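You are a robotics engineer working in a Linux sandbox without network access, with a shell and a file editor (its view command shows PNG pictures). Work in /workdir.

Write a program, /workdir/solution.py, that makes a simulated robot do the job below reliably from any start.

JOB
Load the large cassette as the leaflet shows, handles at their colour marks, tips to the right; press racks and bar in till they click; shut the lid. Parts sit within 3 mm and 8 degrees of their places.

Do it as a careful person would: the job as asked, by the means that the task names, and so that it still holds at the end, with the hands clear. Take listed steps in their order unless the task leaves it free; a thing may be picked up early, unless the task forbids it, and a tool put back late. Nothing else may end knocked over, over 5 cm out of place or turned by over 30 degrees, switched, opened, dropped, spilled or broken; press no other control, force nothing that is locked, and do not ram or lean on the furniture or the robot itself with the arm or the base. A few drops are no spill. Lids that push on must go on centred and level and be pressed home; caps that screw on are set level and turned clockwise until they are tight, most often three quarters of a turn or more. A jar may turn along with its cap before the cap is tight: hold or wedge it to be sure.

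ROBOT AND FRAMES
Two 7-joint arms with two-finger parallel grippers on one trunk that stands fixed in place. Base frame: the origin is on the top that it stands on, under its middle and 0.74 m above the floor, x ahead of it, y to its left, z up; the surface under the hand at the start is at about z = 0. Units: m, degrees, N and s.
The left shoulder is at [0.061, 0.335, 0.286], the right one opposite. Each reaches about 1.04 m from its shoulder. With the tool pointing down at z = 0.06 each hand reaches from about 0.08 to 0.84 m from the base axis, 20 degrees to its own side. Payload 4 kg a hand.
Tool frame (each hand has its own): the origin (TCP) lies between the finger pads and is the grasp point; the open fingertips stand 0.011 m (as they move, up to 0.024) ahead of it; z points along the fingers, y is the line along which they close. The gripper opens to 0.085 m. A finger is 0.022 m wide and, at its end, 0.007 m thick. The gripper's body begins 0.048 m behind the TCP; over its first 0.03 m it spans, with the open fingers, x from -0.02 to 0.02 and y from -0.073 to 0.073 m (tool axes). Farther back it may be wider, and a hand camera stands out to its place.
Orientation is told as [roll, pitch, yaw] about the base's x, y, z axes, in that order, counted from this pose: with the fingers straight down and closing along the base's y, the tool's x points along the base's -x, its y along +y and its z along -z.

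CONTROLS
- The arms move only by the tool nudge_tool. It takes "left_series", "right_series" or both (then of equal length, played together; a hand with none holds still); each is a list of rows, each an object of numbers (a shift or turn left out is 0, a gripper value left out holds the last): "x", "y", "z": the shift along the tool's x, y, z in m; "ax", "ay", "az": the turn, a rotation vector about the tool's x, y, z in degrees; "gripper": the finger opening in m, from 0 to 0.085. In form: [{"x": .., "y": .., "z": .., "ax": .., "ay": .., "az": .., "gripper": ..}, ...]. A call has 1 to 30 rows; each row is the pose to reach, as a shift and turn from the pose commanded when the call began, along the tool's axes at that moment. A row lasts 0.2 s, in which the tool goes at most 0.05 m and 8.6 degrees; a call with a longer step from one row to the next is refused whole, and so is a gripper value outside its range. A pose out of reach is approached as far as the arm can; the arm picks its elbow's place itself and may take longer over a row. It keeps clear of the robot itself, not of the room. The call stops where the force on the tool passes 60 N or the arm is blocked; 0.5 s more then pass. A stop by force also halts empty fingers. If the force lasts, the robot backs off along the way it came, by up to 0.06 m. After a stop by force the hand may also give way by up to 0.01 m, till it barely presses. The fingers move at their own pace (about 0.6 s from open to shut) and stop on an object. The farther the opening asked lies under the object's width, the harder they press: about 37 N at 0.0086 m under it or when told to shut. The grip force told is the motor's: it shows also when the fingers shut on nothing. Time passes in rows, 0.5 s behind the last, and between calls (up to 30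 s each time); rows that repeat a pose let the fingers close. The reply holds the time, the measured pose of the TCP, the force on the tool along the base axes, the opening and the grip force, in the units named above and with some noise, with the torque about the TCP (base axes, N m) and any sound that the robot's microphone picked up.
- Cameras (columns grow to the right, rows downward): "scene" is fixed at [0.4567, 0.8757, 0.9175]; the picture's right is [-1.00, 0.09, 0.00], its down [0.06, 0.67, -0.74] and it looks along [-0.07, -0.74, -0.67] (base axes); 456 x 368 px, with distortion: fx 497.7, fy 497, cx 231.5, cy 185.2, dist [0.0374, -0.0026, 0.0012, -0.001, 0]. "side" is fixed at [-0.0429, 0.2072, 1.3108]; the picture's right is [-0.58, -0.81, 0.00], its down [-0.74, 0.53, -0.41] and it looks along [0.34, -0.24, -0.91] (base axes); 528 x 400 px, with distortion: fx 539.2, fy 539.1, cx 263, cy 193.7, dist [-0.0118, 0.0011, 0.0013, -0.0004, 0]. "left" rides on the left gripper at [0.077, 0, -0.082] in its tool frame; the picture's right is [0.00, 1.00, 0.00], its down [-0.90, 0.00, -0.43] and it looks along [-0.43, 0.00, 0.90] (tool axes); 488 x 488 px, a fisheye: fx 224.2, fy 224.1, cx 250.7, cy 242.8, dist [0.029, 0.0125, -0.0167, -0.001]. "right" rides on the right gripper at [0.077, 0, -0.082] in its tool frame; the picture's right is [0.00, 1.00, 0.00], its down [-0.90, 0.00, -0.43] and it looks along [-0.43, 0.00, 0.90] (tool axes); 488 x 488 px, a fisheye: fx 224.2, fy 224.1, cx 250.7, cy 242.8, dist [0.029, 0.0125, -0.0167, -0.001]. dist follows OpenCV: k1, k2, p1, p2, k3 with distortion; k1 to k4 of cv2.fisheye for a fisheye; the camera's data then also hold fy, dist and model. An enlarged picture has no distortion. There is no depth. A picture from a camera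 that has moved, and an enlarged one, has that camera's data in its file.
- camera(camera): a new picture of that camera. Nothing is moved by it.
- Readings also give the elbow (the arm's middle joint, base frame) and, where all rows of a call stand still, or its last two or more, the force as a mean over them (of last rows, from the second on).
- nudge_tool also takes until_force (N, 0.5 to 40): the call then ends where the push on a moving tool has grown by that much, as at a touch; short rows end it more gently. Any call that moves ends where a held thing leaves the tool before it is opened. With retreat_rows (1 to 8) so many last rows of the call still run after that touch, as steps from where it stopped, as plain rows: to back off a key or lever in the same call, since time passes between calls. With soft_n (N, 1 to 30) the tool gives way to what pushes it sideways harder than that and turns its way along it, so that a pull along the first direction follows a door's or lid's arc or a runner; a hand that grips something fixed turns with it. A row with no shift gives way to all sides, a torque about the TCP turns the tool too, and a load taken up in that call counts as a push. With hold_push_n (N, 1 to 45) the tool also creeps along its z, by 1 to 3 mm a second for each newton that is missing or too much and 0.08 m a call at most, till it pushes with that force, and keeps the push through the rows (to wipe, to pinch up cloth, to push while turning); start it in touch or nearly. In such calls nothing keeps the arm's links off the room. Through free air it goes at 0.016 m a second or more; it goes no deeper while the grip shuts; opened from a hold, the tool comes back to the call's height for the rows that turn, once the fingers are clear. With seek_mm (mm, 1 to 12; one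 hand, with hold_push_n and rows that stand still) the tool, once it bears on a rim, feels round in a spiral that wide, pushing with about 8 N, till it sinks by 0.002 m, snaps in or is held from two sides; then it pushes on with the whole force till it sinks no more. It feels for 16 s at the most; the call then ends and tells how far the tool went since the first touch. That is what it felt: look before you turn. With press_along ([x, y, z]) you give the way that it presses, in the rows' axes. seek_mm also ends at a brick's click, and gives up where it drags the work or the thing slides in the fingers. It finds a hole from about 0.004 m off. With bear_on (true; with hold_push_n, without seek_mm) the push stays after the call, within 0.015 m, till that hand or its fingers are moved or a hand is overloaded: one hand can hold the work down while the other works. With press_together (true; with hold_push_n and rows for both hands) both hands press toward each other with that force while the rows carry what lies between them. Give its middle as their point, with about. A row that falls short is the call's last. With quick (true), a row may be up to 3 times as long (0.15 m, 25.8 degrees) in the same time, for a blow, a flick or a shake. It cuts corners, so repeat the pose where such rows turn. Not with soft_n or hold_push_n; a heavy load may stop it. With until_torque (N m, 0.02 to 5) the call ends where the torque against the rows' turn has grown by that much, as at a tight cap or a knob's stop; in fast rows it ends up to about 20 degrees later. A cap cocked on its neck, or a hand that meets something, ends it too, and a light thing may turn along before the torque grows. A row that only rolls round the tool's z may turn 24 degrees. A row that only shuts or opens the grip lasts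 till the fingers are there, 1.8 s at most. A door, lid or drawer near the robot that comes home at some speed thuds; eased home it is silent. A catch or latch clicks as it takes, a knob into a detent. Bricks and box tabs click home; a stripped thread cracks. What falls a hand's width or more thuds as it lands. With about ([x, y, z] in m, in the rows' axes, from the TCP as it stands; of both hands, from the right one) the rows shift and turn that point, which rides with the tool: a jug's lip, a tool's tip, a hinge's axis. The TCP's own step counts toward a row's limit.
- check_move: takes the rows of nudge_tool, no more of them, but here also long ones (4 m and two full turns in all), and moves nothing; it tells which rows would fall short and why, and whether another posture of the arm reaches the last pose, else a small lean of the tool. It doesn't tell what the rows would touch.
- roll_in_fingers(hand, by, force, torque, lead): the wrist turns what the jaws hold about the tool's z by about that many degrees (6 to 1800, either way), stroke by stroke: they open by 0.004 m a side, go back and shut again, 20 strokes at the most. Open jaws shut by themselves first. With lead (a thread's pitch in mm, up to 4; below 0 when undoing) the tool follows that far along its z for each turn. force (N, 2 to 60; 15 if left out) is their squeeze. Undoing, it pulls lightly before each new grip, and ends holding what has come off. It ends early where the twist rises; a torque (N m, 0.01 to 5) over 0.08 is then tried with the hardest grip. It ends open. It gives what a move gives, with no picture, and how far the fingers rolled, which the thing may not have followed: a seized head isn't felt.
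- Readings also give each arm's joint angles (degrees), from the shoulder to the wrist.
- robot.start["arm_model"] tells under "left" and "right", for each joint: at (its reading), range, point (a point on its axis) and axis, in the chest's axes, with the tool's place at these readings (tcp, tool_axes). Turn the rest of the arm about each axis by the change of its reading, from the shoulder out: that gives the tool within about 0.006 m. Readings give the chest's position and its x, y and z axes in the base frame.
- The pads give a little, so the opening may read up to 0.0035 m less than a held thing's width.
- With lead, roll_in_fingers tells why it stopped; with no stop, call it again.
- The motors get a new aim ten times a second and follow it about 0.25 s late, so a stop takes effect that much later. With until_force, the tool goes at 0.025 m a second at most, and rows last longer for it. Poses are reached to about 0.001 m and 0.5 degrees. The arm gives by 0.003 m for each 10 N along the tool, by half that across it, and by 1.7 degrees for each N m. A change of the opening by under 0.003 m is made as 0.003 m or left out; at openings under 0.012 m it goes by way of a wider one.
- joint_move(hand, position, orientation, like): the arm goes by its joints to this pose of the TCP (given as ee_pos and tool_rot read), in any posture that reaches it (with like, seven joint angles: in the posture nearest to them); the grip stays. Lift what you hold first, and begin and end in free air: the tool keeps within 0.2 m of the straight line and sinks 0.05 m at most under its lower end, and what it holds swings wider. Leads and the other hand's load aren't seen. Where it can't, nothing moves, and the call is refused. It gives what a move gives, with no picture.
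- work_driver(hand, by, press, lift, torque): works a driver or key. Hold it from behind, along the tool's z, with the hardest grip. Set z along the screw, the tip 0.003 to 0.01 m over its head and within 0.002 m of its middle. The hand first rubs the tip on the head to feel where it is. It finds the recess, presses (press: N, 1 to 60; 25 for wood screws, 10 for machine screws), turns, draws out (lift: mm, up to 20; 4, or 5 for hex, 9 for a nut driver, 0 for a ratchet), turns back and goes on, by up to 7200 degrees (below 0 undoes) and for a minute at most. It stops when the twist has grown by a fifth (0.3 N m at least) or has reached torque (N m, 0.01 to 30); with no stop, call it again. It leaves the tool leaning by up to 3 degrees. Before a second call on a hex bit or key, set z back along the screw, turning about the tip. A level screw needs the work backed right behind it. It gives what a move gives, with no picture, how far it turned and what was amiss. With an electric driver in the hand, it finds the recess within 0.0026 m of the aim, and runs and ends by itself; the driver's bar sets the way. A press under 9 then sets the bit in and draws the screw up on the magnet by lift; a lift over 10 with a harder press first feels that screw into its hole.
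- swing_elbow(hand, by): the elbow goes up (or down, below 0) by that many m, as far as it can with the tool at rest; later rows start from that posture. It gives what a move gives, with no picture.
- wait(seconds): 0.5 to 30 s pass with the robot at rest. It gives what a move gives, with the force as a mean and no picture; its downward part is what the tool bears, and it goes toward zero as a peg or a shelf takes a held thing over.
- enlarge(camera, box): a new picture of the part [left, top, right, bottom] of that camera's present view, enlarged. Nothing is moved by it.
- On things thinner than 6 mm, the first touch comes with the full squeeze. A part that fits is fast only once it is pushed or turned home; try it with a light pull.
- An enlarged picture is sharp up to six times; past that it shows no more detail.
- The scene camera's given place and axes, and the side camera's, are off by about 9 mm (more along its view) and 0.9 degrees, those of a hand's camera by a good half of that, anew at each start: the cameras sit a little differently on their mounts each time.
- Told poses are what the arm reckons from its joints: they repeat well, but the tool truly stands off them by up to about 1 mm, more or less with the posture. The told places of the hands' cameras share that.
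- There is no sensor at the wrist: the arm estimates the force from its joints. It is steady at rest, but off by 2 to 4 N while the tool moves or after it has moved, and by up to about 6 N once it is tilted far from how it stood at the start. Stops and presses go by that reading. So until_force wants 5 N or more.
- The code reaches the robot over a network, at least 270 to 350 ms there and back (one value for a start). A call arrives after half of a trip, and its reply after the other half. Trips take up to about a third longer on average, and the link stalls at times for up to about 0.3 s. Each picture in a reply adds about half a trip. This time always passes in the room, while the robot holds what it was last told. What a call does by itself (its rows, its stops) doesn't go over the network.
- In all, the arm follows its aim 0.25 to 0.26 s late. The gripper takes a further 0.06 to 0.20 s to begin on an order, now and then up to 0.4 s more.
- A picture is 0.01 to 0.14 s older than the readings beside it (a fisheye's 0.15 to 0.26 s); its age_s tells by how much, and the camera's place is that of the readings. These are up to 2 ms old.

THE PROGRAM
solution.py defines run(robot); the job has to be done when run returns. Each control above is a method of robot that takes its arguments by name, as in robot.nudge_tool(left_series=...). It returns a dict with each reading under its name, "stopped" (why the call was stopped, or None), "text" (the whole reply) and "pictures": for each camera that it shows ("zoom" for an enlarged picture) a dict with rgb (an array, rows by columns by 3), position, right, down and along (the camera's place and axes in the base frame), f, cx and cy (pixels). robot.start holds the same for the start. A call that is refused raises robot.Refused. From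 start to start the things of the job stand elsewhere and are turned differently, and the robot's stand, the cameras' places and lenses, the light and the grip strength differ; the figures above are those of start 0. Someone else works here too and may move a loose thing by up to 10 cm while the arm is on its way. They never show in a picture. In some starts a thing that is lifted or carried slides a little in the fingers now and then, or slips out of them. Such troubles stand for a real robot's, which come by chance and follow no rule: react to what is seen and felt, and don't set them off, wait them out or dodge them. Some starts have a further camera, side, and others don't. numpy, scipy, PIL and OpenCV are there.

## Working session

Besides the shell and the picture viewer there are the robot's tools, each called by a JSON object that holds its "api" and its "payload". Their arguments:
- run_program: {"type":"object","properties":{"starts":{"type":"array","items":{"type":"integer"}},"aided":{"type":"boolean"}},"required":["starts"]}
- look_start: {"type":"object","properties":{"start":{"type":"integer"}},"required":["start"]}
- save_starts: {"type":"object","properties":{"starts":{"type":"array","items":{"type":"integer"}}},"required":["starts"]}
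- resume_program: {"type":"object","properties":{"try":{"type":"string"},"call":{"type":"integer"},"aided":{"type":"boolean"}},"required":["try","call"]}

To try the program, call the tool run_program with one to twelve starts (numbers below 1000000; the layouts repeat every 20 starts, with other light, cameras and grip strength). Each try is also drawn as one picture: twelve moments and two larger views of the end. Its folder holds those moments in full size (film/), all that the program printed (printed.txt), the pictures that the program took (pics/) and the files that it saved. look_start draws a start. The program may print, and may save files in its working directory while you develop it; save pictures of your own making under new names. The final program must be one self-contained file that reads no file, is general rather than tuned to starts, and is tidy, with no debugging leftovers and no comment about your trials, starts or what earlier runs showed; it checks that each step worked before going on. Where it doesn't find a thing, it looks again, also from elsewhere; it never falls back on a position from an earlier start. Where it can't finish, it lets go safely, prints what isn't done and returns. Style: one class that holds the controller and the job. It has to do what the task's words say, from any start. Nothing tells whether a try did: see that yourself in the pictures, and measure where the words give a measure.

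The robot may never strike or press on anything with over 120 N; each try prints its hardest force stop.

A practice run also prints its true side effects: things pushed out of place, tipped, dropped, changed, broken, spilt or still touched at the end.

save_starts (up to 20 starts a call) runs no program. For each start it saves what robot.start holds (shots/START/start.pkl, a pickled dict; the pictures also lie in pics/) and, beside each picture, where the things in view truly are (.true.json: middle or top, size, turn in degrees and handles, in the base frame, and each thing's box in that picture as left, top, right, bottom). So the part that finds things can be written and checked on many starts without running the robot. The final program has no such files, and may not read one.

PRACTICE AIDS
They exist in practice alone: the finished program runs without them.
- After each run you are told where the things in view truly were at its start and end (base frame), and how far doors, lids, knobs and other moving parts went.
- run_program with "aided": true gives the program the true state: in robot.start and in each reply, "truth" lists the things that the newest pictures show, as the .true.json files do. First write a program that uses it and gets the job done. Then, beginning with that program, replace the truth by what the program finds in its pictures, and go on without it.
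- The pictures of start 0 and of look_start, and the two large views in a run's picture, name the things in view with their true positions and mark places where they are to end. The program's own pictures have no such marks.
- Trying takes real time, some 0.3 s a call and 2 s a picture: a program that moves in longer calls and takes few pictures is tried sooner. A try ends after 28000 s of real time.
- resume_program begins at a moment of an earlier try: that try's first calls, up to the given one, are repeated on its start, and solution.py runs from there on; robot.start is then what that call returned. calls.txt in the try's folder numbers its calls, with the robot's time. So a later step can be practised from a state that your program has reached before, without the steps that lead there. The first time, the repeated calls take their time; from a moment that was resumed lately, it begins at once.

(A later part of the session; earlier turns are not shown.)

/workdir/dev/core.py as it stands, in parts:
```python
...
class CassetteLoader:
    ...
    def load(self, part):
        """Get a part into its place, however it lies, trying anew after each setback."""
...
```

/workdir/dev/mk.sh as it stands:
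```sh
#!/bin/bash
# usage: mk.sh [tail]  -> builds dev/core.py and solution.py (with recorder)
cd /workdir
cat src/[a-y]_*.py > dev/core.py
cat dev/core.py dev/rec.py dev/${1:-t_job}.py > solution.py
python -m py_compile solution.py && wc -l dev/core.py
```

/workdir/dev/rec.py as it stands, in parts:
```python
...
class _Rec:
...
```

```bash
cd /workdir/runs/008_start0; ls; cut -c1-230 trace.txt | sed -n 25,125p
```

```text
calls.txt
film
film.png
log.pkl
pics
printed.txt
solution.py
trace.txt
#15 nudge t=46 [0.2797, -0.1673, 0.2803] [0.2, 0.0, 109.7] F [-0.9, 0.7, -2.0] g 0.0852 q [15, -2, -20, 114, -1, 68, -105] 
#16 enlarge [142, 84, 315, 256]
#17 nudge t=51 [0.3432, -0.2021, 0.2795] [-0.1, 0.0, -150.4] F [-2.2, 2.1, -0.9] g 0.0852 q [10, 3, -15, 109, 1, 68, 5] 
#18 enlarge [151, 97, 329, 274]
#19 nudge t=56 [0.3494, -0.2144, 0.2804] [0.0, -0.1, -50.1] F [-1.6, 0.7, -0.4] g 0.0852 q [4, 3, -18, 109, 1, 68, 107] 
#20 enlarge [159, 67, 350, 258]
#21 nudge t=58 [0.3298, -0.2569, 0.1869] [0.0, 0.2, -90.0] F [1.4, 1.1, -2.3] g 0.0852 q [3, 6, -13, 125, 2, 49, 73] 
#22 enlarge [145, 43, 349, 247]
   fit_cassette  -> 0.993 P(0.3238 -0.1758 0.0000 y4.2 p0.0 r0.0) 
   fit_cassette  -> 0.994 P(0.3238 -0.1757 0.0000 y4.2 p0.0 r0.0) 
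>> load [first rack P(0.4125 -0.3803 0.0068 y178.9 p1.4 r90.0)]
>> find [first rack P(0.4125 -0.3803 0.0068 y178.9 p1.4 r90.0)]
#23 nudge t=62 [0.3467, -0.4194, 0.1441] [0.1, -0.3, -150.2] F [0.1, 0.6, -1.7] g 0.0852 q [-12, 14, 6, 127, -2, 40, 49] 
#24 enlarge [120, 25, 401, 306]
   measure first rack P(0.4090 -0.3742 0.0060 y-179.5 p-0.0 r90.0) -> True  ov=0.94/1.00
   in_place first rack P(0.4090 -0.3742 0.0060 y-179.5 p-0.0 r90.0) -> False [] 
   plan first rack P(0.4090 -0.3742 0.0060 y-179.5 p-0.0 r90.0) -> plan c=0.0 seat=None roll=18.0 g=P(-0.0000 0.0217 0.0187 y-90.0 p80.0 r-180.0)  
>> pick [first rack P(0.4090 -0.3742 0.0060 y-179.5 p-0.0 r90.0)]
#25 nudge t=65 [0.4095, -0.3444, 0.0866] [0.2, -10.0, -89.5] F [-0.5, 0.7, 0.0] g 0.0852 q [5, 27, -2, 122, 20, 33, 67] 
#26 nudge t=67 [0.4095, -0.3447, 0.0869] [0.3, -10.0, -89.3] F [-0.6, 0.8, -0.3] g 0.018 q [5, 27, -2, 122, 20, 33, 67] 
#27 enlarge [124, 132, 377, 385]
   measure first rack P(0.4087 -0.3736 0.0060 y-179.4 p-0.0 r90.0) -> True  ov=0.95/1.00
#28 nudge t=69 [0.4083, -0.349, 0.0572] [0.2, -10.0, -89.7] F [1.5, 1.0, -0.7] g 0.018 q [6, 31, 0, 124, 22, 28, 65] 
#29 nudge t=72 [0.4083, -0.3552, 0.0282] [-0.4, -9.9, -89.2] F [-0.2, 0.8, -0.5] g 0.018 q [6, 35, 2, 125, 24, 23, 64] 
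#30 nudge t=74 [0.4084, -0.3551, 0.0282] [-0.3, -9.9, -89.2] F [-0.4, 0.9, -0.8] g 0.0144 q [6, 35, 2, 125, 24, 23, 64] 
#31 nudge t=76 [0.4087, -0.3481, 0.0791] [0.1, -9.9, -89.6] F [-0.6, 0.9, -2.0] g 0.0144 q [4, 28, -2, 123, 21, 32, 66] 
>> set_aside [first rack P(0.4087 -0.3736 0.0060 y-179.4 p-0.0 r90.0)]
#32 enlarge [89, 61, 419, 391]
   check_grasp  -> None in tool P(0.0142 0.0005 -0.0252 y-90.3 p-0.2 r80.7) ov=0.91/0.71
   free_spot first rack P(0.4093 -0.3664 0.0567 y-179.8 p-0.4 r90.6) -> P(0.5100 -0.3850 0.0102 y45.0 p0.0 r18.0)  
#33 nudge t=81 [0.4551, -0.3613, 0.0869] [34.7, 11.1, -155.7] F [-0.5, 2.7, -0.7] g 0.0144 q [59, 42, 54, 135, 14, 1, -12] 
#34 nudge t=83 [0.4675, -0.3642, 0.0893] [36.0, 26.3, -169.7] F [0.8, 1.6, -2.8] g 0.008 q [65, 50, 59, 137, 1, -5, -24] stopped in row 5 (right hand): the held thing left the tool; the commanded pose is now the measured one
  !! set_aside stopped in row 5 (right hand): the held thing left the tool; the commanded pose is now the measured one
#35 nudge t=84 [0.4447, -0.3383, 0.1261] [35.9, 26.3, -169.6] F [0.9, 1.1, -2.4] g 0.008 q [77, 45, 67, 138, 1, 5, -24] 
>> find_cassette []
#36 nudge t=89 [0.3244, -0.2518, 0.1868] [0.2, -0.1, -90.3] F [0.3, 2.0, -1.9] g 0.008 q [48, 5, 34, 127, -4, 48, 78] 
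#37 enlarge [146, 46, 351, 251]
   fit_cassette  -> 1.000 P(0.3241 -0.1756 0.0000 y4.2 p0.0 r0.0) 
>> find [first rack P(0.4665 -0.3798 0.0100 y82.0 p-31.9 r49.1)]
#38 nudge t=93 [0.4012, -0.4183, 0.1466] [0.0, -0.3, -149.9] F [-0.3, 0.4, -1.4] g 0.008 q [22, 24, 48, 119, -24, 48, 70] 
#39 enlarge [88, 20, 410, 342]
   measure first rack P(0.4674 -0.3735 -0.0017 y93.5 p-30.3 r55.1) -> True  ov=0.78/1.00
#40 nudge t=95 [0.3579, -0.3673, 0.1354] [0.2, 0.3, -149.7] F [-0.2, 1.4, -0.3] g 0.008 q [33, 19, 51, 129, -22, 41, 64] 
#41 enlarge [187, 20, 420, 254]
   measure first rack P(0.4674 -0.3735 -0.0017 y93.5 p-30.3 r55.1) -> False  ov=0.64/1.00
   in_place first rack P(0.4674 -0.3735 -0.0017 y93.5 p-30.3 r55.1) -> False [] 
   plan first rack P(0.4674 -0.3735 -0.0017 y93.5 p-30.3 r55.1) -> plan c=2.5 seat=None roll=18.0 g=P(-0.0250 0.0217 0.0187 y-90.0 p80.0 r-180.0)  
>> pick [first rack P(0.4674 -0.3735 -0.0017 y93.5 p-30.3 r55.1)]
#42 nudge t=98 [0.4443, -0.3547, 0.0823] [32.7, 21.2, -163.7] F [-1.0, 1.2, -2.4] g 0.008 q [56, 40, 46, 141, -42, -11, 30] 
#43 nudge t=100 [0.4439, -0.3548, 0.0824] [32.6, 21.2, -163.7] F [-1.2, 1.1, -2.6] g 0.018 q [56, 40, 46, 141, -42, -11, 30] 
#44 enlarge [89, 146, 321, 378]
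   measure first rack P(0.4671 -0.3745 -0.0037 y97.8 p-30.8 r57.3) -> True  ov=0.75/1.00
#45 nudge t=102 [0.4588, -0.368, 0.0562] [32.7, 19.3, -160.0] F [-0.5, 2.1, -0.8] g 0.018 q [44, 42, 35, 140, -34, -18, 28] 
#46 nudge t=105 [0.4728, -0.381, 0.0353] [33.0, 19.5, -160.1] F [0.0, 0.8, 0.2] g 0.0192 q [38, 46, 31, 138, -31, -22, 26] 
#47 nudge t=106 [0.4719, -0.3812, 0.0346] [33.0, 19.5, -160.1] F [-0.4, 0.5, 0.4] g 0.0088 q [38, 46, 30, 138, -31, -22, 26] 
  !! pick the fingers missed it
#48 nudge t=109 [0.4503, -0.361, 0.0732] [33.0, 19.5, -160.1] F [-0.2, 2.9, -0.3] g 0.0084 q [50, 40, 40, 141, -37, -14, 30] 
>> find_cassette []
#49 nudge t=113 [0.3244, -0.2509, 0.1881] [-0.1, -0.1, -90.0] F [-0.9, 0.4, -2.6] g 0.0084 q [66, 7, 55, 127, -7, 50, 84] 
#50 enlarge [148, 47, 352, 251]
   fit_cassette  -> 0.997 P(0.3239 -0.1758 0.0000 y4.2 p0.0 r0.0) 
>> find [first rack P(0.4671 -0.3745 -0.0037 y97.8 p-30.8 r57.3)]
#51 nudge t=117 [0.4018, -0.4124, 0.1326] [-0.2, 0.1, -150.2] F [-0.6, 1.5, -2.4] g 0.0084 q [30, 30, 62, 120, -35, 50, 82] 
#52 enlarge [90, 20, 419, 349]
   measure first rack P(0.4726 -0.3841 -0.0060 y91.1 p-31.0 r53.9) -> True  ov=0.76/1.00
#53 nudge t=119 [0.451, -0.4661, 0.1312] [-0.4, -0.1, -150.2] F [-0.1, 2.2, -2.9] g 0.0084 q [19, 37, 58, 109, -38, 56, 86] 
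#54 enlarge [85, 54, 316, 285]
   measure first rack P(0.4726 -0.3841 -0.0060 y91.1 p-31.0 r53.9) -> False  ov=0.55/1.00
   in_place first rack P(0.4726 -0.3841 -0.0060 y91.1 p-31.0 r53.9) -> False [] 
   plan first rack P(0.4726 -0.3841 -0.0060 y91.1 p-31.0 r53.9) -> plan c=2.5 seat=None roll=18.0 g=P(-0.0250 0.0217 0.0187 y-90.0 p80.0 r-180.0)  
>> pick [first rack P(0.4726 -0.3841 -0.0060 y91.1 p-31.0 r53.9)]
#55 nudge t=123 [0.4476, -0.363, 0.0773] [34.1, 22.6, -164.2] F [1.0, 0.8, -1.6] g 0.0084 q [40, 37, 22, 141, -64, -26, 51] 
#56 nudge t=125 [0.4472, -0.3646, 0.0764] [34.1, 22.5, -164.3] F [0.6, 0.7, -1.9] g 0.0184 q [39, 37, 22, 141, -64, -27, 50] 
#57 enlarge [87, 144, 319, 376]
   measure first rack P(0.4717 -0.3881 -0.0063 y93.6 p-31.2 r55.1) -> True  ov=0.75/1.00
#58 nudge t=127 [0.4612, -0.3807, 0.0539] [34.0, 20.9, -162.9] F [0.0, 0.2, -1.5] g 0.0184 q [32, 41, 19, 139, -55, -28, 46] 
#59 nudge t=130 [0.4755, -0.3942, 0.0324] [33.5, 21.2, -162.6] F [-2.0, 1.2, 2.5] g 0.0196 q [26, 45, 16, 138, -47, -31, 41] 
#60 nudge t=132 [0.4749, -0.3957, 0.0331] [33.7, 21.3, -162.7] F [-1.5, 0.9, 4.5] g 0.0096 q [26, 45, 16, 138, -47, -32, 41] 
  !! pick the fingers missed it
#61 nudge t=134 [0.4525, -0.3728, 0.0699] [33.5, 21.3, -162.6] F [-0.7, 1.7, -2.1] g 0.0076 q [36, 38, 21, 141, -57, -26, 48] 
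>> find_cassette []
#62 nudge t=138 [0.3255, -0.251, 0.1873] [-0.2, -0.4, -90.2] F [-1.1, 0.2, -0.8] g 0.0076 q [85, 15, 82, 127, -18, 52, 98] 
#63 enlarge [146, 45, 352, 250]
   fit_cassette  -> 1.000 P(0.3240 -0.1755 0.0000 y4.2 p0.0 r0.0) 
>> find [first rack P(0.4717 -0.3881 -0.0063 y93.6 p-31.2 r55.1)]
#64 nudge t=142 [0.4068, -0.4251, 0.131] [-0.2, 0.2, -149.9] F [-1.2, 1.9, -1.3] g 0.0076 q [33, 38, 73, 119, -44, 57, 94] 
#65 enlarge [90, 20, 418, 348]
   measure first rack P(0.4769 -0.3976 -0.0073 y88.3 p-30.5 r52.4) -> True  ov=0.77/1.00
#66 nudge t=144 [0.4541, -0.4807, 0.1289] [-0.3, -0.1, -149.9] F [-0.8, 2.6, -2.7] g 0.0076 q [21, 43, 68, 108, -46, 63, 95] 
#67 enlarge [85, 52, 315, 282]
   measure first rack P(0.4769 -0.3976 -0.0073 y88.3 p-30.5 r52.4) -> False  ov=0.54/1.00
   in_place first rack P(0.4769 -0.3976 -0.0073 y88.3 p-30.5 r52.4) -> False [] 
   plan first rack P(0.4769 -0.3976 -0.0073 y88.3 p-30.5 r52.4) -> plan c=4.3 seat=None roll=18.0 g=P(-0.0250 0.0217 0.0187 y-90.0 p80.0 r-180.0)  
>> pick [first rack P(0.4769 -0.3976 -0.0073 y88.3 p-30.5 r52.4)]
#68 nudge t=148 [0.453, -0.3764, 0.0763] [34.0, 23.5, -166.8] F [1.5, 1.9, 0.0] g 0.0076 q [67, 60, 72, 141, -120, 22, 103] 
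#69 nudge t=150 [0.453, -0.3764, 0.0763] [33.9, 23.4, -166.8] F [1.5, 2.2, 0.3] g 0.0176 q [67, 60, 72, 141, -120, 22, 103] 
#70 enlarge [89, 146, 320, 376]
   measure first rack P(0.4760 -0.4031 -0.0102 y90.7 p-31.4 r53.6) -> True  ov=0.74/1.00
#71 nudge t=152 [0.4648, -0.3965, 0.0493] [34.2, 22.4, -165.0] F [0.4, 1.3, -0.8] g 0.0176 q [62, 68, 73, 140, -125, 31, 109] 
#72 nudge t=155 [0.4783, -0.4097, 0.0306] [34.7, 22.6, -164.8] F [-0.4, 2.1, 7.3] g 0.0168 q [59, 73, 72, 139, -129, 35, 110] 
#73 nudge t=157 [0.4778, -0.4108, 0.0324] [35.0, 22.4, -164.7] F [-1.2, 0.6, 8.5] g 0.0112 q [59, 73, 72, 139, -128, 35, 110] 
```

```bash
cd /workdir/runs/008_start0; cut -c1-200 trace.txt | sed -n 126,260p | grep -v enlarge | cut -c1-190 | head -110
```

```text
#74 nudge t=159 [0.4598, -0.3901, 0.0654] [33.8, 22.4, -164.7] F [1.1, 1.3, -0.8] g 0.0068 q [64, 64, 74, 141, -122, 29, 109] 
>> set_aside [first rack P(0.4760 -0.4031 -0.0102 y90.7 p-31.4 r53.6)]
  !! check_grasp it is not in the fingers as it should be
  !! set_aside it is not in the fingers as it should be
#76 nudge t=161 [0.4374, -0.3667, 0.1048] [33.7, 22.3, -164.7] F [0.0, 0.7, -2.1] g 0.0068 q [71, 51, 74, 143, -113, 16, 103] 
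>> find_cassette []
#77 nudge t=167 [0.3253, -0.252, 0.1864] [0.2, 0.1, -90.4] F [0.2, 0.9, -1.6] g 0.0068 q [-37, 64, -114, 125, -124, -92, 175] 
   fit_cassette  -> 1.000 P(0.3232 -0.1750 0.0000 y4.3 p0.0 r0.0) 
>> find [first rack P(0.4575 -0.3834 0.0100 y91.0 p-31.0 r53.6)]
#79 nudge t=170 [0.3925, -0.4215, 0.1463] [-0.1, -0.1, -149.9] F [-0.2, 0.8, -2.1] g 0.0068 q [-63, 71, -105, 117, -114, -94, 152] 
   measure first rack P(0.4575 -0.3834 0.0100 y91.0 p-31.0 r53.6) -> False  ov=0.07/1.00
   spot first rack P(0.4575 -0.3834 0.0100 y91.0 p-31.0 r53.6) -> [P(0.4818 -0.4335 0.0033 y83.2 p-0.5 r89.1) P(0.2984 -0.3064 0.0054 y-179.9 p0.5 r0.1)]  
   measure first rack P(0.4817 -0.4333 0.0060 y83.3 p0.0 r90.0) -> True  ov=0.93/1.00
   in_place first rack P(0.4817 -0.4333 0.0060 y83.3 p0.0 r90.0) -> False [] 
   plan first rack P(0.4817 -0.4333 0.0060 y83.3 p0.0 r90.0) -> plan c=0.0 seat=None roll=18.0 g=P(-0.0000 0.0217 0.0187 y-90.0 p80.0 r-180.0)  
>> pick [first rack P(0.4817 -0.4333 0.0060 y83.3 p0.0 r90.0)]
#81 nudge t=174 [0.5099, -0.4355, 0.087] [0.1, -10.3, 173.6] F [-0.7, 0.5, 0.0] g 0.0068 q [-48, 76, -88, 88, -111, -96, 134] 
#82 nudge t=175 [0.5101, -0.4355, 0.0868] [0.1, -10.1, 173.6] F [-0.4, 0.3, -0.2] g 0.0176 q [-48, 76, -88, 88, -111, -96, 134] 
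   measure first rack P(0.4821 -0.4346 0.0060 y83.6 p0.0 r90.0) -> True  ov=0.94/1.00
#84 nudge t=177 [0.5062, -0.4372, 0.0577] [0.1, -10.1, 173.6] F [-1.6, -0.9, -1.4] g 0.0176 q [-49, 78, -86, 90, -109, -93, 133] 
#85 nudge t=180 [0.5008, -0.4363, 0.0276] [0.1, -10.1, 173.6] F [-1.5, -0.4, -1.7] g 0.0176 q [-49, 81, -84, 92, -106, -91, 132] 
#86 nudge t=181 [0.5006, -0.4371, 0.0281] [-0.2, -9.8, 173.2] F [-1.8, 0.1, -2.6] g 0.0144 q [-50, 81, -85, 92, -106, -91, 132] 
#87 nudge t=184 [0.5078, -0.4381, 0.0781] [-0.2, -10.1, 173.7] F [0.3, 2.4, -3.4] g 0.0144 q [-49, 77, -88, 89, -111, -95, 134] 
>> set_aside [first rack P(0.4821 -0.4346 0.0060 y83.6 p0.0 r90.0)]
   check_grasp  -> None in tool P(0.0150 0.0001 -0.0253 y-90.2 p-0.1 r81.3) ov=0.91/0.71
   free_spot first rack P(0.4887 -0.4361 0.0558 y83.5 p0.0 r91.4) -> P(0.5450 -0.4200 0.0102 y45.0 p0.0 r18.0)  
#89 nudge t=190 [0.5339, -0.4083, 0.095] [0.4, 63.6, 136.0] F [2.5, 2.8, -3.0] g 0.0144 q [-10, 65, -45, 133, -62, -103, 12] 
   check_grasp  -> None in tool P(0.0154 0.0004 -0.0252 y-90.3 p-0.1 r80.7) ov=0.92/0.71
#91 nudge t=192 [0.5338, -0.4086, 0.0499] [0.3, 62.9, 135.5] F [0.7, 2.5, -2.0] g 0.0144 q [-6, 70, -38, 131, -60, -101, 6] 
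#92 nudge t=194 [0.5346, -0.4083, 0.0361] [1.0, 62.5, 135.7] F [1.7, 2.7, -2.6] g 0.0144 q [-4, 70, -34, 130, -60, -98, 4] 
#93 nudge t=196 [0.5346, -0.4084, 0.0362] [1.0, 62.5, 135.7] F [1.6, 2.5, -2.3] g 0.0184 q [-4, 70, -34, 130, -60, -97, 4] 
#94 nudge t=197 [0.5222, -0.396, 0.0453] [0.9, 62.5, 135.7] F [2.2, 1.5, -1.2] g 0.0184 q [-2, 69, -36, 131, -63, -99, 3] 
#95 nudge t=198 [0.5036, -0.3771, 0.0592] [0.8, 62.5, 135.6] F [1.9, 1.0, -1.5] g 0.0184 q [4, 67, -36, 133, -69, -98, -1] 
>> find [first rack P(0.5450 -0.4200 0.0088 y45.0 p0.0 r0.0)]
#96 nudge t=202 [0.5064, -0.354, 0.1457] [0.1, -0.1, 120.1] F [-2.1, 1.0, -1.1] g 0.0184 q [-43, 51, -72, 99, -129, -70, 78] 
   measure first rack P(0.5435 -0.4166 0.0088 y44.6 p-0.0 r0.0) -> True  ov=0.92/1.00
   in_place first rack P(0.5435 -0.4166 0.0088 y44.6 p-0.0 r0.0) -> False [] 
   plan first rack P(0.5435 -0.4166 0.0088 y44.6 p-0.0 r0.0) -> plan c=0.0 seat=P(-0.0370 0.0000 0.0148 y-90.0 p0.0 r0.0) roll=0 g=P(0.0000 0.0000 0.0223 y180.0 p0.0 r180.0)  
>> pick [first rack P(0.5435 -0.4166 0.0088 y44.6 p-0.0 r0.0)]
#98 nudge t=206 [0.544, -0.4173, 0.0912] [0.0, -0.1, 44.6] F [-0.2, -0.4, -0.4] g 0.0184 q [-39, 50, -51, 93, -136, -59, 19] 
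#99 nudge t=207 [0.5439, -0.4172, 0.0914] [-0.1, -0.1, 44.7] F [0.0, -0.7, -0.2] g 0.0236 q [-40, 50, -51, 94, -136, -59, 19] 
   measure first rack P(0.5422 -0.4162 0.0088 y44.6 p-0.0 r-0.0) -> True  ov=0.98/1.00
#101 nudge t=209 [0.5424, -0.4162, 0.0605] [0.0, -0.1, 44.8] F [1.2, 0.4, -1.0] g 0.0236 q [-38, 52, -49, 95, -133, -55, 17] 
#102 nudge t=212 [0.5417, -0.4163, 0.0313] [-0.1, -0.1, 44.3] F [1.5, 1.2, 1.1] g 0.0236 q [-37, 55, -46, 96, -131, -51, 15] 
#103 nudge t=214 [0.5417, -0.4164, 0.0315] [-0.1, -0.1, 44.3] F [1.8, 1.2, 1.6] g 0.012 q [-37, 55, -46, 96, -131, -51, 15] 
#104 nudge t=216 [0.5427, -0.4163, 0.0836] [0.3, 0.2, 44.8] F [0.9, -0.4, -2.8] g 0.012 q [-39, 51, -50, 94, -136, -58, 19] 
>> insert [first rack P(0.5422 -0.4162 0.0088 y44.6 p-0.0 r-0.0)]
#105 nudge t=219 [0.4623, -0.3409, 0.0865] [0.2, 0.1, 116.9] F [-0.3, 2.2, -2.1] g 0.0 q [-42, 52, -67, 111, -123, -60, 65] stopped in row 10 (right hand): the held thing left the tool; the 
  !! insert stopped in row 10 (right hand): the held thing left the tool; the commanded pose is now the measured one
#106 nudge t=221 [0.4622, -0.3411, 0.1371] [0.2, 0.2, 116.8] F [0.5, 0.8, -0.5] g 0.0 q [-45, 47, -72, 108, -129, -65, 70] 
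>> find_cassette []
#107 nudge t=224 [0.3891, -0.2931, 0.1624] [0.2, -0.3, -162.9] F [-1.3, -0.9, -3.1] g 0.0 q [-46, 54, -94, 118, -124, -78, 128] 
#108 nudge t=227 [0.3241, -0.2512, 0.1874] [0.4, 0.1, -89.9] F [0.6, 1.1, -1.4] g 0.0 q [-36, 65, -115, 125, -124, -94, 174] 
   fit_cassette  -> 0.989 P(0.3233 -0.1751 0.0000 y4.2 p0.0 r0.0) 
>> find [first rack P(0.4622 -0.3410 0.0100 y116.9 p-0.1 r0.2)]
#110 nudge t=229 [0.4235, -0.4079, 0.1464] [-0.2, 0.0, -120.0] F [-2.0, 0.8, -0.6] g 0.0 q [-53, 84, -116, 113, -107, -111, 175] 
   measure first rack P(0.4765 -0.3539 0.0088 y103.6 p-0.0 r-0.0) -> True  ov=0.94/1.00
   in_place first rack P(0.4765 -0.3539 0.0088 y103.6 p-0.0 r-0.0) -> False [] 
   plan first rack P(0.4765 -0.3539 0.0088 y103.6 p-0.0 r-0.0) -> plan c=0.0 seat=P(-0.0370 0.0000 0.0148 y-90.0 p0.0 r0.0) roll=0 g=P(0.0000 0.0000 0.0223 y180.0 p0.0 r180.0)  
>> pick [first rack P(0.4765 -0.3539 0.0088 y103.6 p-0.0 r-0.0)]
#112 nudge t=235 [0.4775, -0.3534, 0.0912] [0.3, -0.1, 103.5] F [0.3, -0.2, -0.4] g 0.0 q [-47, 68, -86, 108, -110, -80, 45] 
#113 nudge t=236 [0.4776, -0.3532, 0.0914] [0.2, 0.0, 103.4] F [0.3, -0.3, -0.2] g 0.0228 q [-46, 68, -86, 108, -111, -80, 45] 
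   measure first rack P(0.4763 -0.3552 0.0088 y103.5 p-0.0 r0.0) -> True  ov=0.98/1.00
#115 nudge t=238 [0.4759, -0.3545, 0.0602] [-0.1, 0.1, 103.8] F [0.4, 0.0, 0.3] g 0.0228 q [-46, 70, -82, 110, -107, -76, 44] 
#116 nudge t=241 [0.4763, -0.3553, 0.0317] [-0.1, 0.1, 103.3] F [-0.9, 0.8, -0.2] g 0.0228 q [-46, 73, -80, 110, -103, -75, 42] 
#117 nudge t=243 [0.4763, -0.3553, 0.0318] [-0.1, 0.1, 103.3] F [-0.8, 1.0, -0.3] g 0.012 q [-46, 73, -80, 110, -103, -75, 42] 
#118 nudge t=245 [0.4761, -0.3555, 0.0833] [0.0, -0.4, 103.6] F [-1.9, 0.2, -0.7] g 0.012 q [-47, 68, -85, 108, -110, -78, 45] 
>> insert [first rack P(0.4763 -0.3552 0.0088 y103.5 p-0.0 r0.0)]
#119 nudge t=248 [0.3778, -0.2627, 0.0902] [0.0, -0.1, -167.7] F [0.3, 1.1, -1.2] g 0.012 q [-36, 72, -97, 125, -108, -86, 103] 
#120 nudge t=251 [0.2862, -0.1779, 0.0969] [-0.3, 0.1, -85.7] F [-0.9, 1.5, -0.2] g 0.012 q [-15, 77, -106, 134, -111, -92, 153] 
   check_grasp  -> None in tool P(-0.0001 0.0004 -0.0238 y0.3 p-0.9 r-0.1) ov=0.95/0.86
   fit_cassette  -> 0.974 P(0.3230 -0.1749 0.0000 y4.2 p0.0 r0.0) 
#122 nudge t=254 [0.2852, -0.1777, 0.0581] [0.5, -1.1, -85.8] F [-1.4, -0.2, 0.8] g 0.012 q [-12, 80, -100, 136, -104, -91, 150] 
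   check_grasp  -> None in tool P(-0.0000 0.0007 -0.0247 y0.3 p-0.2 r-0.0) ov=0.98/0.90
   fit_cassette  -> 0.969 P(0.3232 -0.1748 0.0000 y4.3 p0.0 r0.0) 
#124 nudge t=255 [0.2864, -0.1782, 0.0603] [0.1, 0.0, -86.4] F [-0.8, 0.7, 0.2] g 0.012 q [-14, 81, -101, 136, -104, -91, 150] 
#125 nudge t=258 [0.2858, -0.1773, 0.0411] [0.1, -0.2, -85.9] F [1.0, 0.0, 5.7] g 0.012 q [-13, 83, -98, 137, -100, -91, 150] 
#126 nudge t=259 [0.2857, -0.1772, 0.0409] [0.3, -0.2, -85.9] F [1.8, -0.7, 10.9] g 0.012 q [-13, 83, -98, 137, -100, -91, 149] 
#127 nudge t=260 [0.2857, -0.1778, 0.0398] [0.1, -0.2, -85.9] F [-0.1, -1.2, 14.9] g 0.012 q [-13, 83, -98, 137, -100, -90, 150] heard: snap
#128 nudge t=261 [0.2856, -0.1777, 0.0398] [0.1, -0.2, -85.9] F [3.2, -0.6, 0.9] g 0.012 q [-13, 83, -98, 137, -100, -90, 150] 
#129 nudge t=262 [0.285, -0.1768, 0.0397] [0.1, -0.2, -85.9] F [1.3, 2.2, 0.2] g 0.0168 q [-13, 83, -98, 137, -100, -90, 149] 
#130 nudge t=264 [0.2856, -0.1768, 0.0604] [0.2, -0.2, -85.9] F [-0.3, 1.4, -1.2] g 0.0168 q [-13, 81, -101, 136, -104, -91, 150] 
#131 nudge t=265 [0.285, -0.1771, 0.0896] [0.2, -0.2, -85.9] F [-0.5, 2.0, -1.7] g 0.0168 q [-14, 77, -105, 134, -109, -92, 152] 
>> find_cassette []
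#132 nudge t=267 [0.3239, -0.2502, 0.188] [-0.1, 0.0, -90.1] F [-0.2, 1.7, -1.5] g 0.0168 q [-31, 72, -120, 125, -123, -102, 168] 
   fit_cassette  -> 0.989 P(0.3228 -0.1752 0.0000 y4.2 p0.0 r0.0) 
   measure first rack P(0.2860 -0.1781 0.0148 y-85.5 p0.0 r-0.0) -> True  ov=0.96/1.00
   in_place first rack P(0.2860 -0.1781 0.0148 y-85.5 p0.0 r-0.0) -> True [[0.2, 0.0, 0.0, -0.0, -0.0, 0.3]] 
>> load [second rack P(0.3042 -0.3140 0.0038 y179.7 p-2.5 r0.7)]
>> find [second rack P(0.3042 -0.3140 0.0038 y179.7 p-2.5 r0.7)]
#134 nudge t=270 [0.3065, -0.3761, 0.1452] [-0.1, -0.3, -90.0] F [0.0, 0.4, -0.5] g 0.0168 q [-48, 88, -131, 133, -123, -117, 175] right hand out of reach, approached as far as the arm can: 
  !! find the arm fell short
>> find_cassette []
#135 nudge t=273 [0.3225, -0.2521, 0.1863] [-0.1, 0.0, -90.0] F [-0.8, 2.2, -3.0] g 0.0168 q [-30, 74, -123, 125, -123, -106, 165] 
   fit_cassette  -> 0.997 P(0.3230 -0.1749 0.0000 y4.1 p0.0 r0.0) 
>> find [second rack P(0.3042 -0.3140 0.0038 y179.7 p-2.5 r0.7)]
#137 nudge t=276 [0.3054, -0.3765, 0.1447] [-0.1, 0.0, -90.0] F [0.3, 0.1, -2.5] g 0.0168 q [-48, 88, -132, 133, -123, -117, 176] right hand out of reach, approached as far as the arm can: r
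  !! find the arm fell short
>> find_cassette []
#138 nudge t=278 [0.3231, -0.2519, 0.1875] [0.5, 0.1, -90.1] F [-1.7, 2.0, -1.7] g 0.0168 q [-30, 74, -123, 125, -123, -106, 165] 
   fit_cassette  -> 1.000 P(0.3229 -0.1751 0.0000 y4.1 p0.0 r0.0) 
>> find [second rack P(0.3042 -0.3140 0.0038 y179.7 p-2.5 r0.7)]
#140 nudge t=281 [0.3053, -0.3765, 0.1446] [0.0, -0.2, -90.1] F [-0.2, 1.3, -1.4] g 0.0168 q [-48, 88, -132, 133, -123, -117, 175] right hand out of reach, approached as far as the arm can: 
  !! find the arm fell short
>> find_cassette []
#141 nudge t=284 [0.3236, -0.252, 0.1876] [0.0, -0.2, -90.1] F [-1.8, 0.0, -2.4] g 0.0168 q [-30, 74, -123, 125, -123, -106, 165] 
   fit_cassette  -> 0.994 P(0.3228 -0.1749 0.0000 y4.2 p0.0 r0.0) 
>> find [second rack P(0.3042 -0.3140 0.0038 y179.7 p-2.5 r0.7)]
#143 nudge t=287 [0.305, -0.3767, 0.1446] [0.1, 0.2, -90.0] F [1.7, 2.4, -0.5] g 0.0168 q [-48, 88, -132, 134, -123, -117, 175] right hand out of reach, approached as far as the arm can: row
  !! find the arm fell short
```

View /workdir/runs/008_start0/film.png

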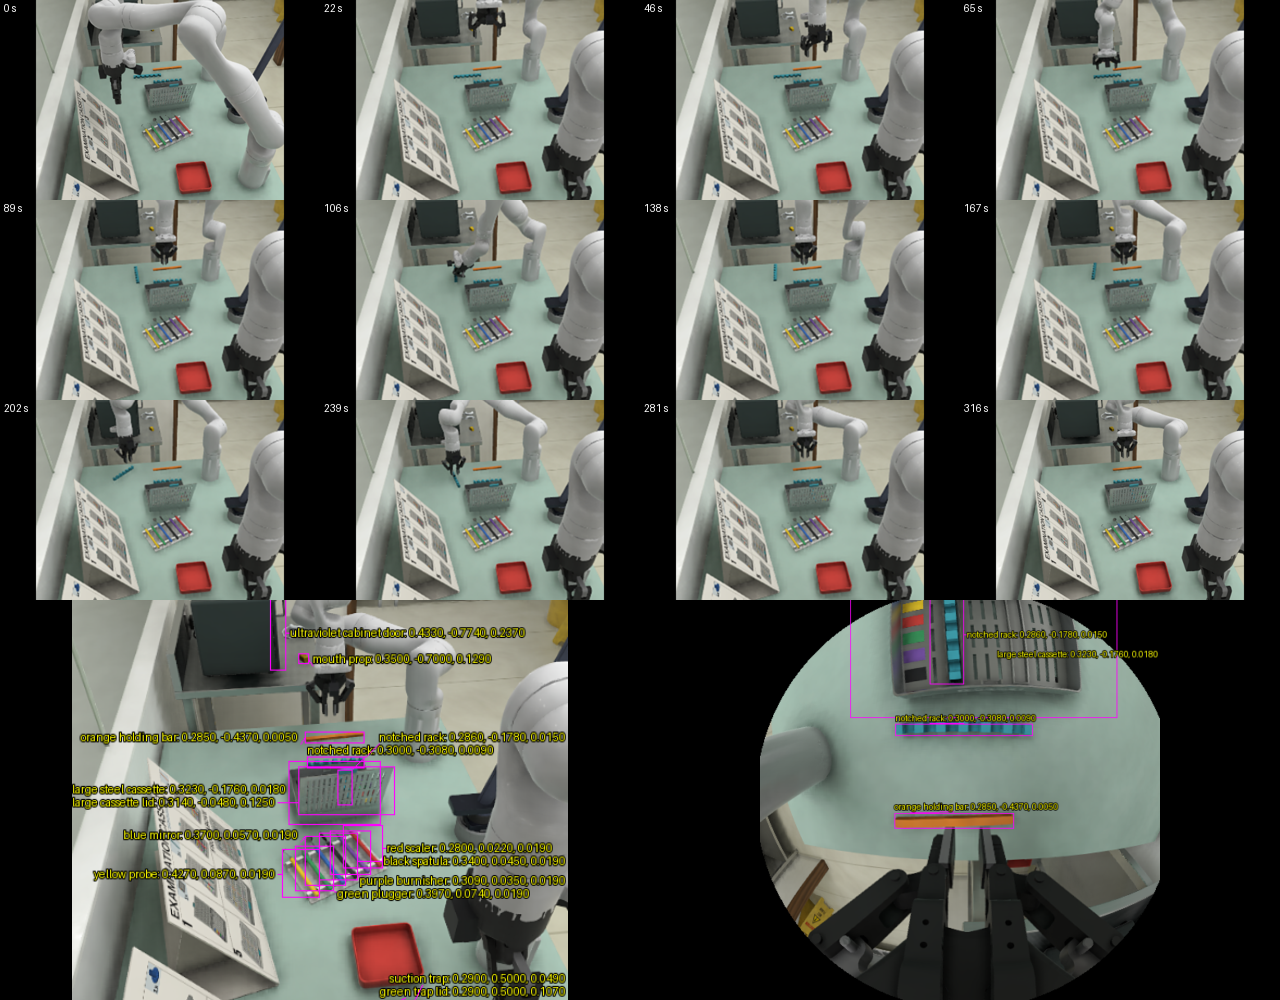

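```bash
cd /workdir; grep -n "" runs/008_start0/calls.txt | sed -n '34,40p;64,66p' | cut -c1-150; cat > dev/t_elbow.py <<'EOF'


def run(robot):
    import pickle
    r = _Rec(robot)
    def show(tag, rep):
        print(tag, 't=%.1f' % rep['time_s'], rep['right_ee_pos'], rep['right_tool_rot'], [round(v) for v in rep['right_joint angles']], rep['right_elbow'], [l for l in rep['text'].split('\n') if 'elbow' in l and not l.startswith(('left_', 'right_'))])
    show('start', robot.start)
    for k in range(2):
        try: show('swing', r.swing_elbow(hand='right', by=0.3))
        except robot.Refused as e: print('refused', e)
EOF
dev/mk.sh t_elbow; python - <<'EOF'
import pickle
d=pickle.load(open('/workdir/shots/0/start.pkl','rb'))
for j in d['arm_model']['right']['joints'] if 'joints' in d['arm_model']['right'] else []: print(j['range'])
print(d['arm_model']['right'].keys())
EOF
```

```text
34:34 82.7 s nudge_tool
35:35 84.5 s nudge_tool
36:36 89.4 s nudge_tool
37:37 89.8 s enlarge
38:38 92.7 s nudge_tool
39:39 93.1 s enlarge
40:40 94.8 s nudge_tool
64:64 142.4 s nudge_tool
65:65 142.7 s enlarge
66:66 144.3 s nudge_tool
1386 dev/core.py
dict_keys(['at', 'range', 'point', 'axis', 'slides', 'tcp', 'tool_axes'])
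```

{"api": "resume_program", "payload": {"try": "008_start0", "call": 38, "aided": true}}

```text
start 0: the program ran to its end; ended at 97 s after 2 calls; force stops 0; side effects: none; picture: runs/009_start0/film.png
truly, at the start (base frame, m): large steel cassette middle [0.323, -0.176, 0.018], turned 4.0 degrees; blue mirror middle [0.37, 0.057, 0.019], turned -66.0 degrees; yellow probe middle [0.427, 0.087, 0.019], turned -66.0 degrees; red scaler middle [0.28, 0.022, 0.019], turned -66.0 degrees; green plugger middle [0.397, 0.074, 0.019], turned -66.0 degrees; purple burnisher middle [0.309, 0.035, 0.019], turned -66.0 degrees; black spatula middle [0.34, 0.045, 0.019], turned -66.0 degrees; notched rack middle [0.3, -0.308, 0.009], turned -90.0 degrees; notched rack middle [0.408, -0.374, 0.006], turned -90.0 degrees; orange holding bar middle [0.285, -0.437, 0.005], turned -87.0 degrees; leaflet middle [0.622, 0.156, 0.133], turned -79.0 degrees; large cassette lid middle [0.314, -0.049, 0.125], turned to 112.0 degrees (shut 0.0, open 112.0); instrument rest middle [0.347, 0.067, 0.01], turned -66.0 degrees; mouth prop middle [0.35, -0.7, 0.129], turned 110.0 degrees; red waste tray middle [0.28, 0.31, 0.014], turned -90.0 degrees; ultraviolet cabinet door middle [0.433, -0.774, 0.237], turned to 0.0 degrees (shut 0.0, open 110.0)
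truly, at the end (base frame, m): large steel cassette middle [0.323, -0.176, 0.018], turned 4.0 degrees; blue mirror middle [0.37, 0.057, 0.019], turned -66.0 degrees; yellow probe middle [0.427, 0.087, 0.019], turned -66.0 degrees; red scaler middle [0.28, 0.022, 0.019], turned -66.0 degrees; green plugger middle [0.397, 0.074, 0.019], turned -66.0 degrees; purple burnisher middle [0.309, 0.035, 0.019], turned -66.0 degrees; black spatula middle [0.34, 0.045, 0.019], turned -66.0 degrees; notched rack middle [0.3, -0.308, 0.009], turned -90.0 degrees; notched rack middle [0.468, -0.396, 0.006], turned -177.0 degrees; orange holding bar middle [0.285, -0.437, 0.005], turned -87.0 degrees; mouth prop middle [0.35, -0.7, 0.129], turned 110.0 degrees; green trap lid middle [0.29, 0.5, 0.107], turned -90.0 degrees; ultraviolet cabinet door middle [0.433, -0.774, 0.237], turned to 0.0 degrees (shut 0.0, open 110.0); large cassette lid middle [0.314, -0.049, 0.125], turned to 112.0 degrees (shut 0.0, open 112.0); suction trap middle [0.29, 0.5, 0.049], turned -90.0 degrees
truly, parts that move: large cassette lid turns from 0 (shut) to 112 (open) degrees: 112 at the start, 112 to 112 on the way, 112 at the end; ultraviolet cabinet door turns from 0 (shut) to 110 (open) degrees: 0 at the start, 0 to 0 on the way, 0 at the end
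start t=92.7 [0.4011, -0.4182, 0.1464] [0.0, -0.3, -149.9] [22, 24, 48, 119, -24, 48, 70] [0.223, -0.2731, 0.6701] []
swing t=95.2 [0.4011, -0.4177, 0.1464] [0.1, -0.2, -149.7] [-7, 19, 9, 118, -4, 44, 49] [0.1949, -0.3529, 0.684] []
swing t=96.4 [0.4013, -0.4177, 0.1464] [0.0, -0.2, -149.7] [-7, 19, 9, 118, -4, 44, 49] [0.1952, -0.352, 0.6838] []
```

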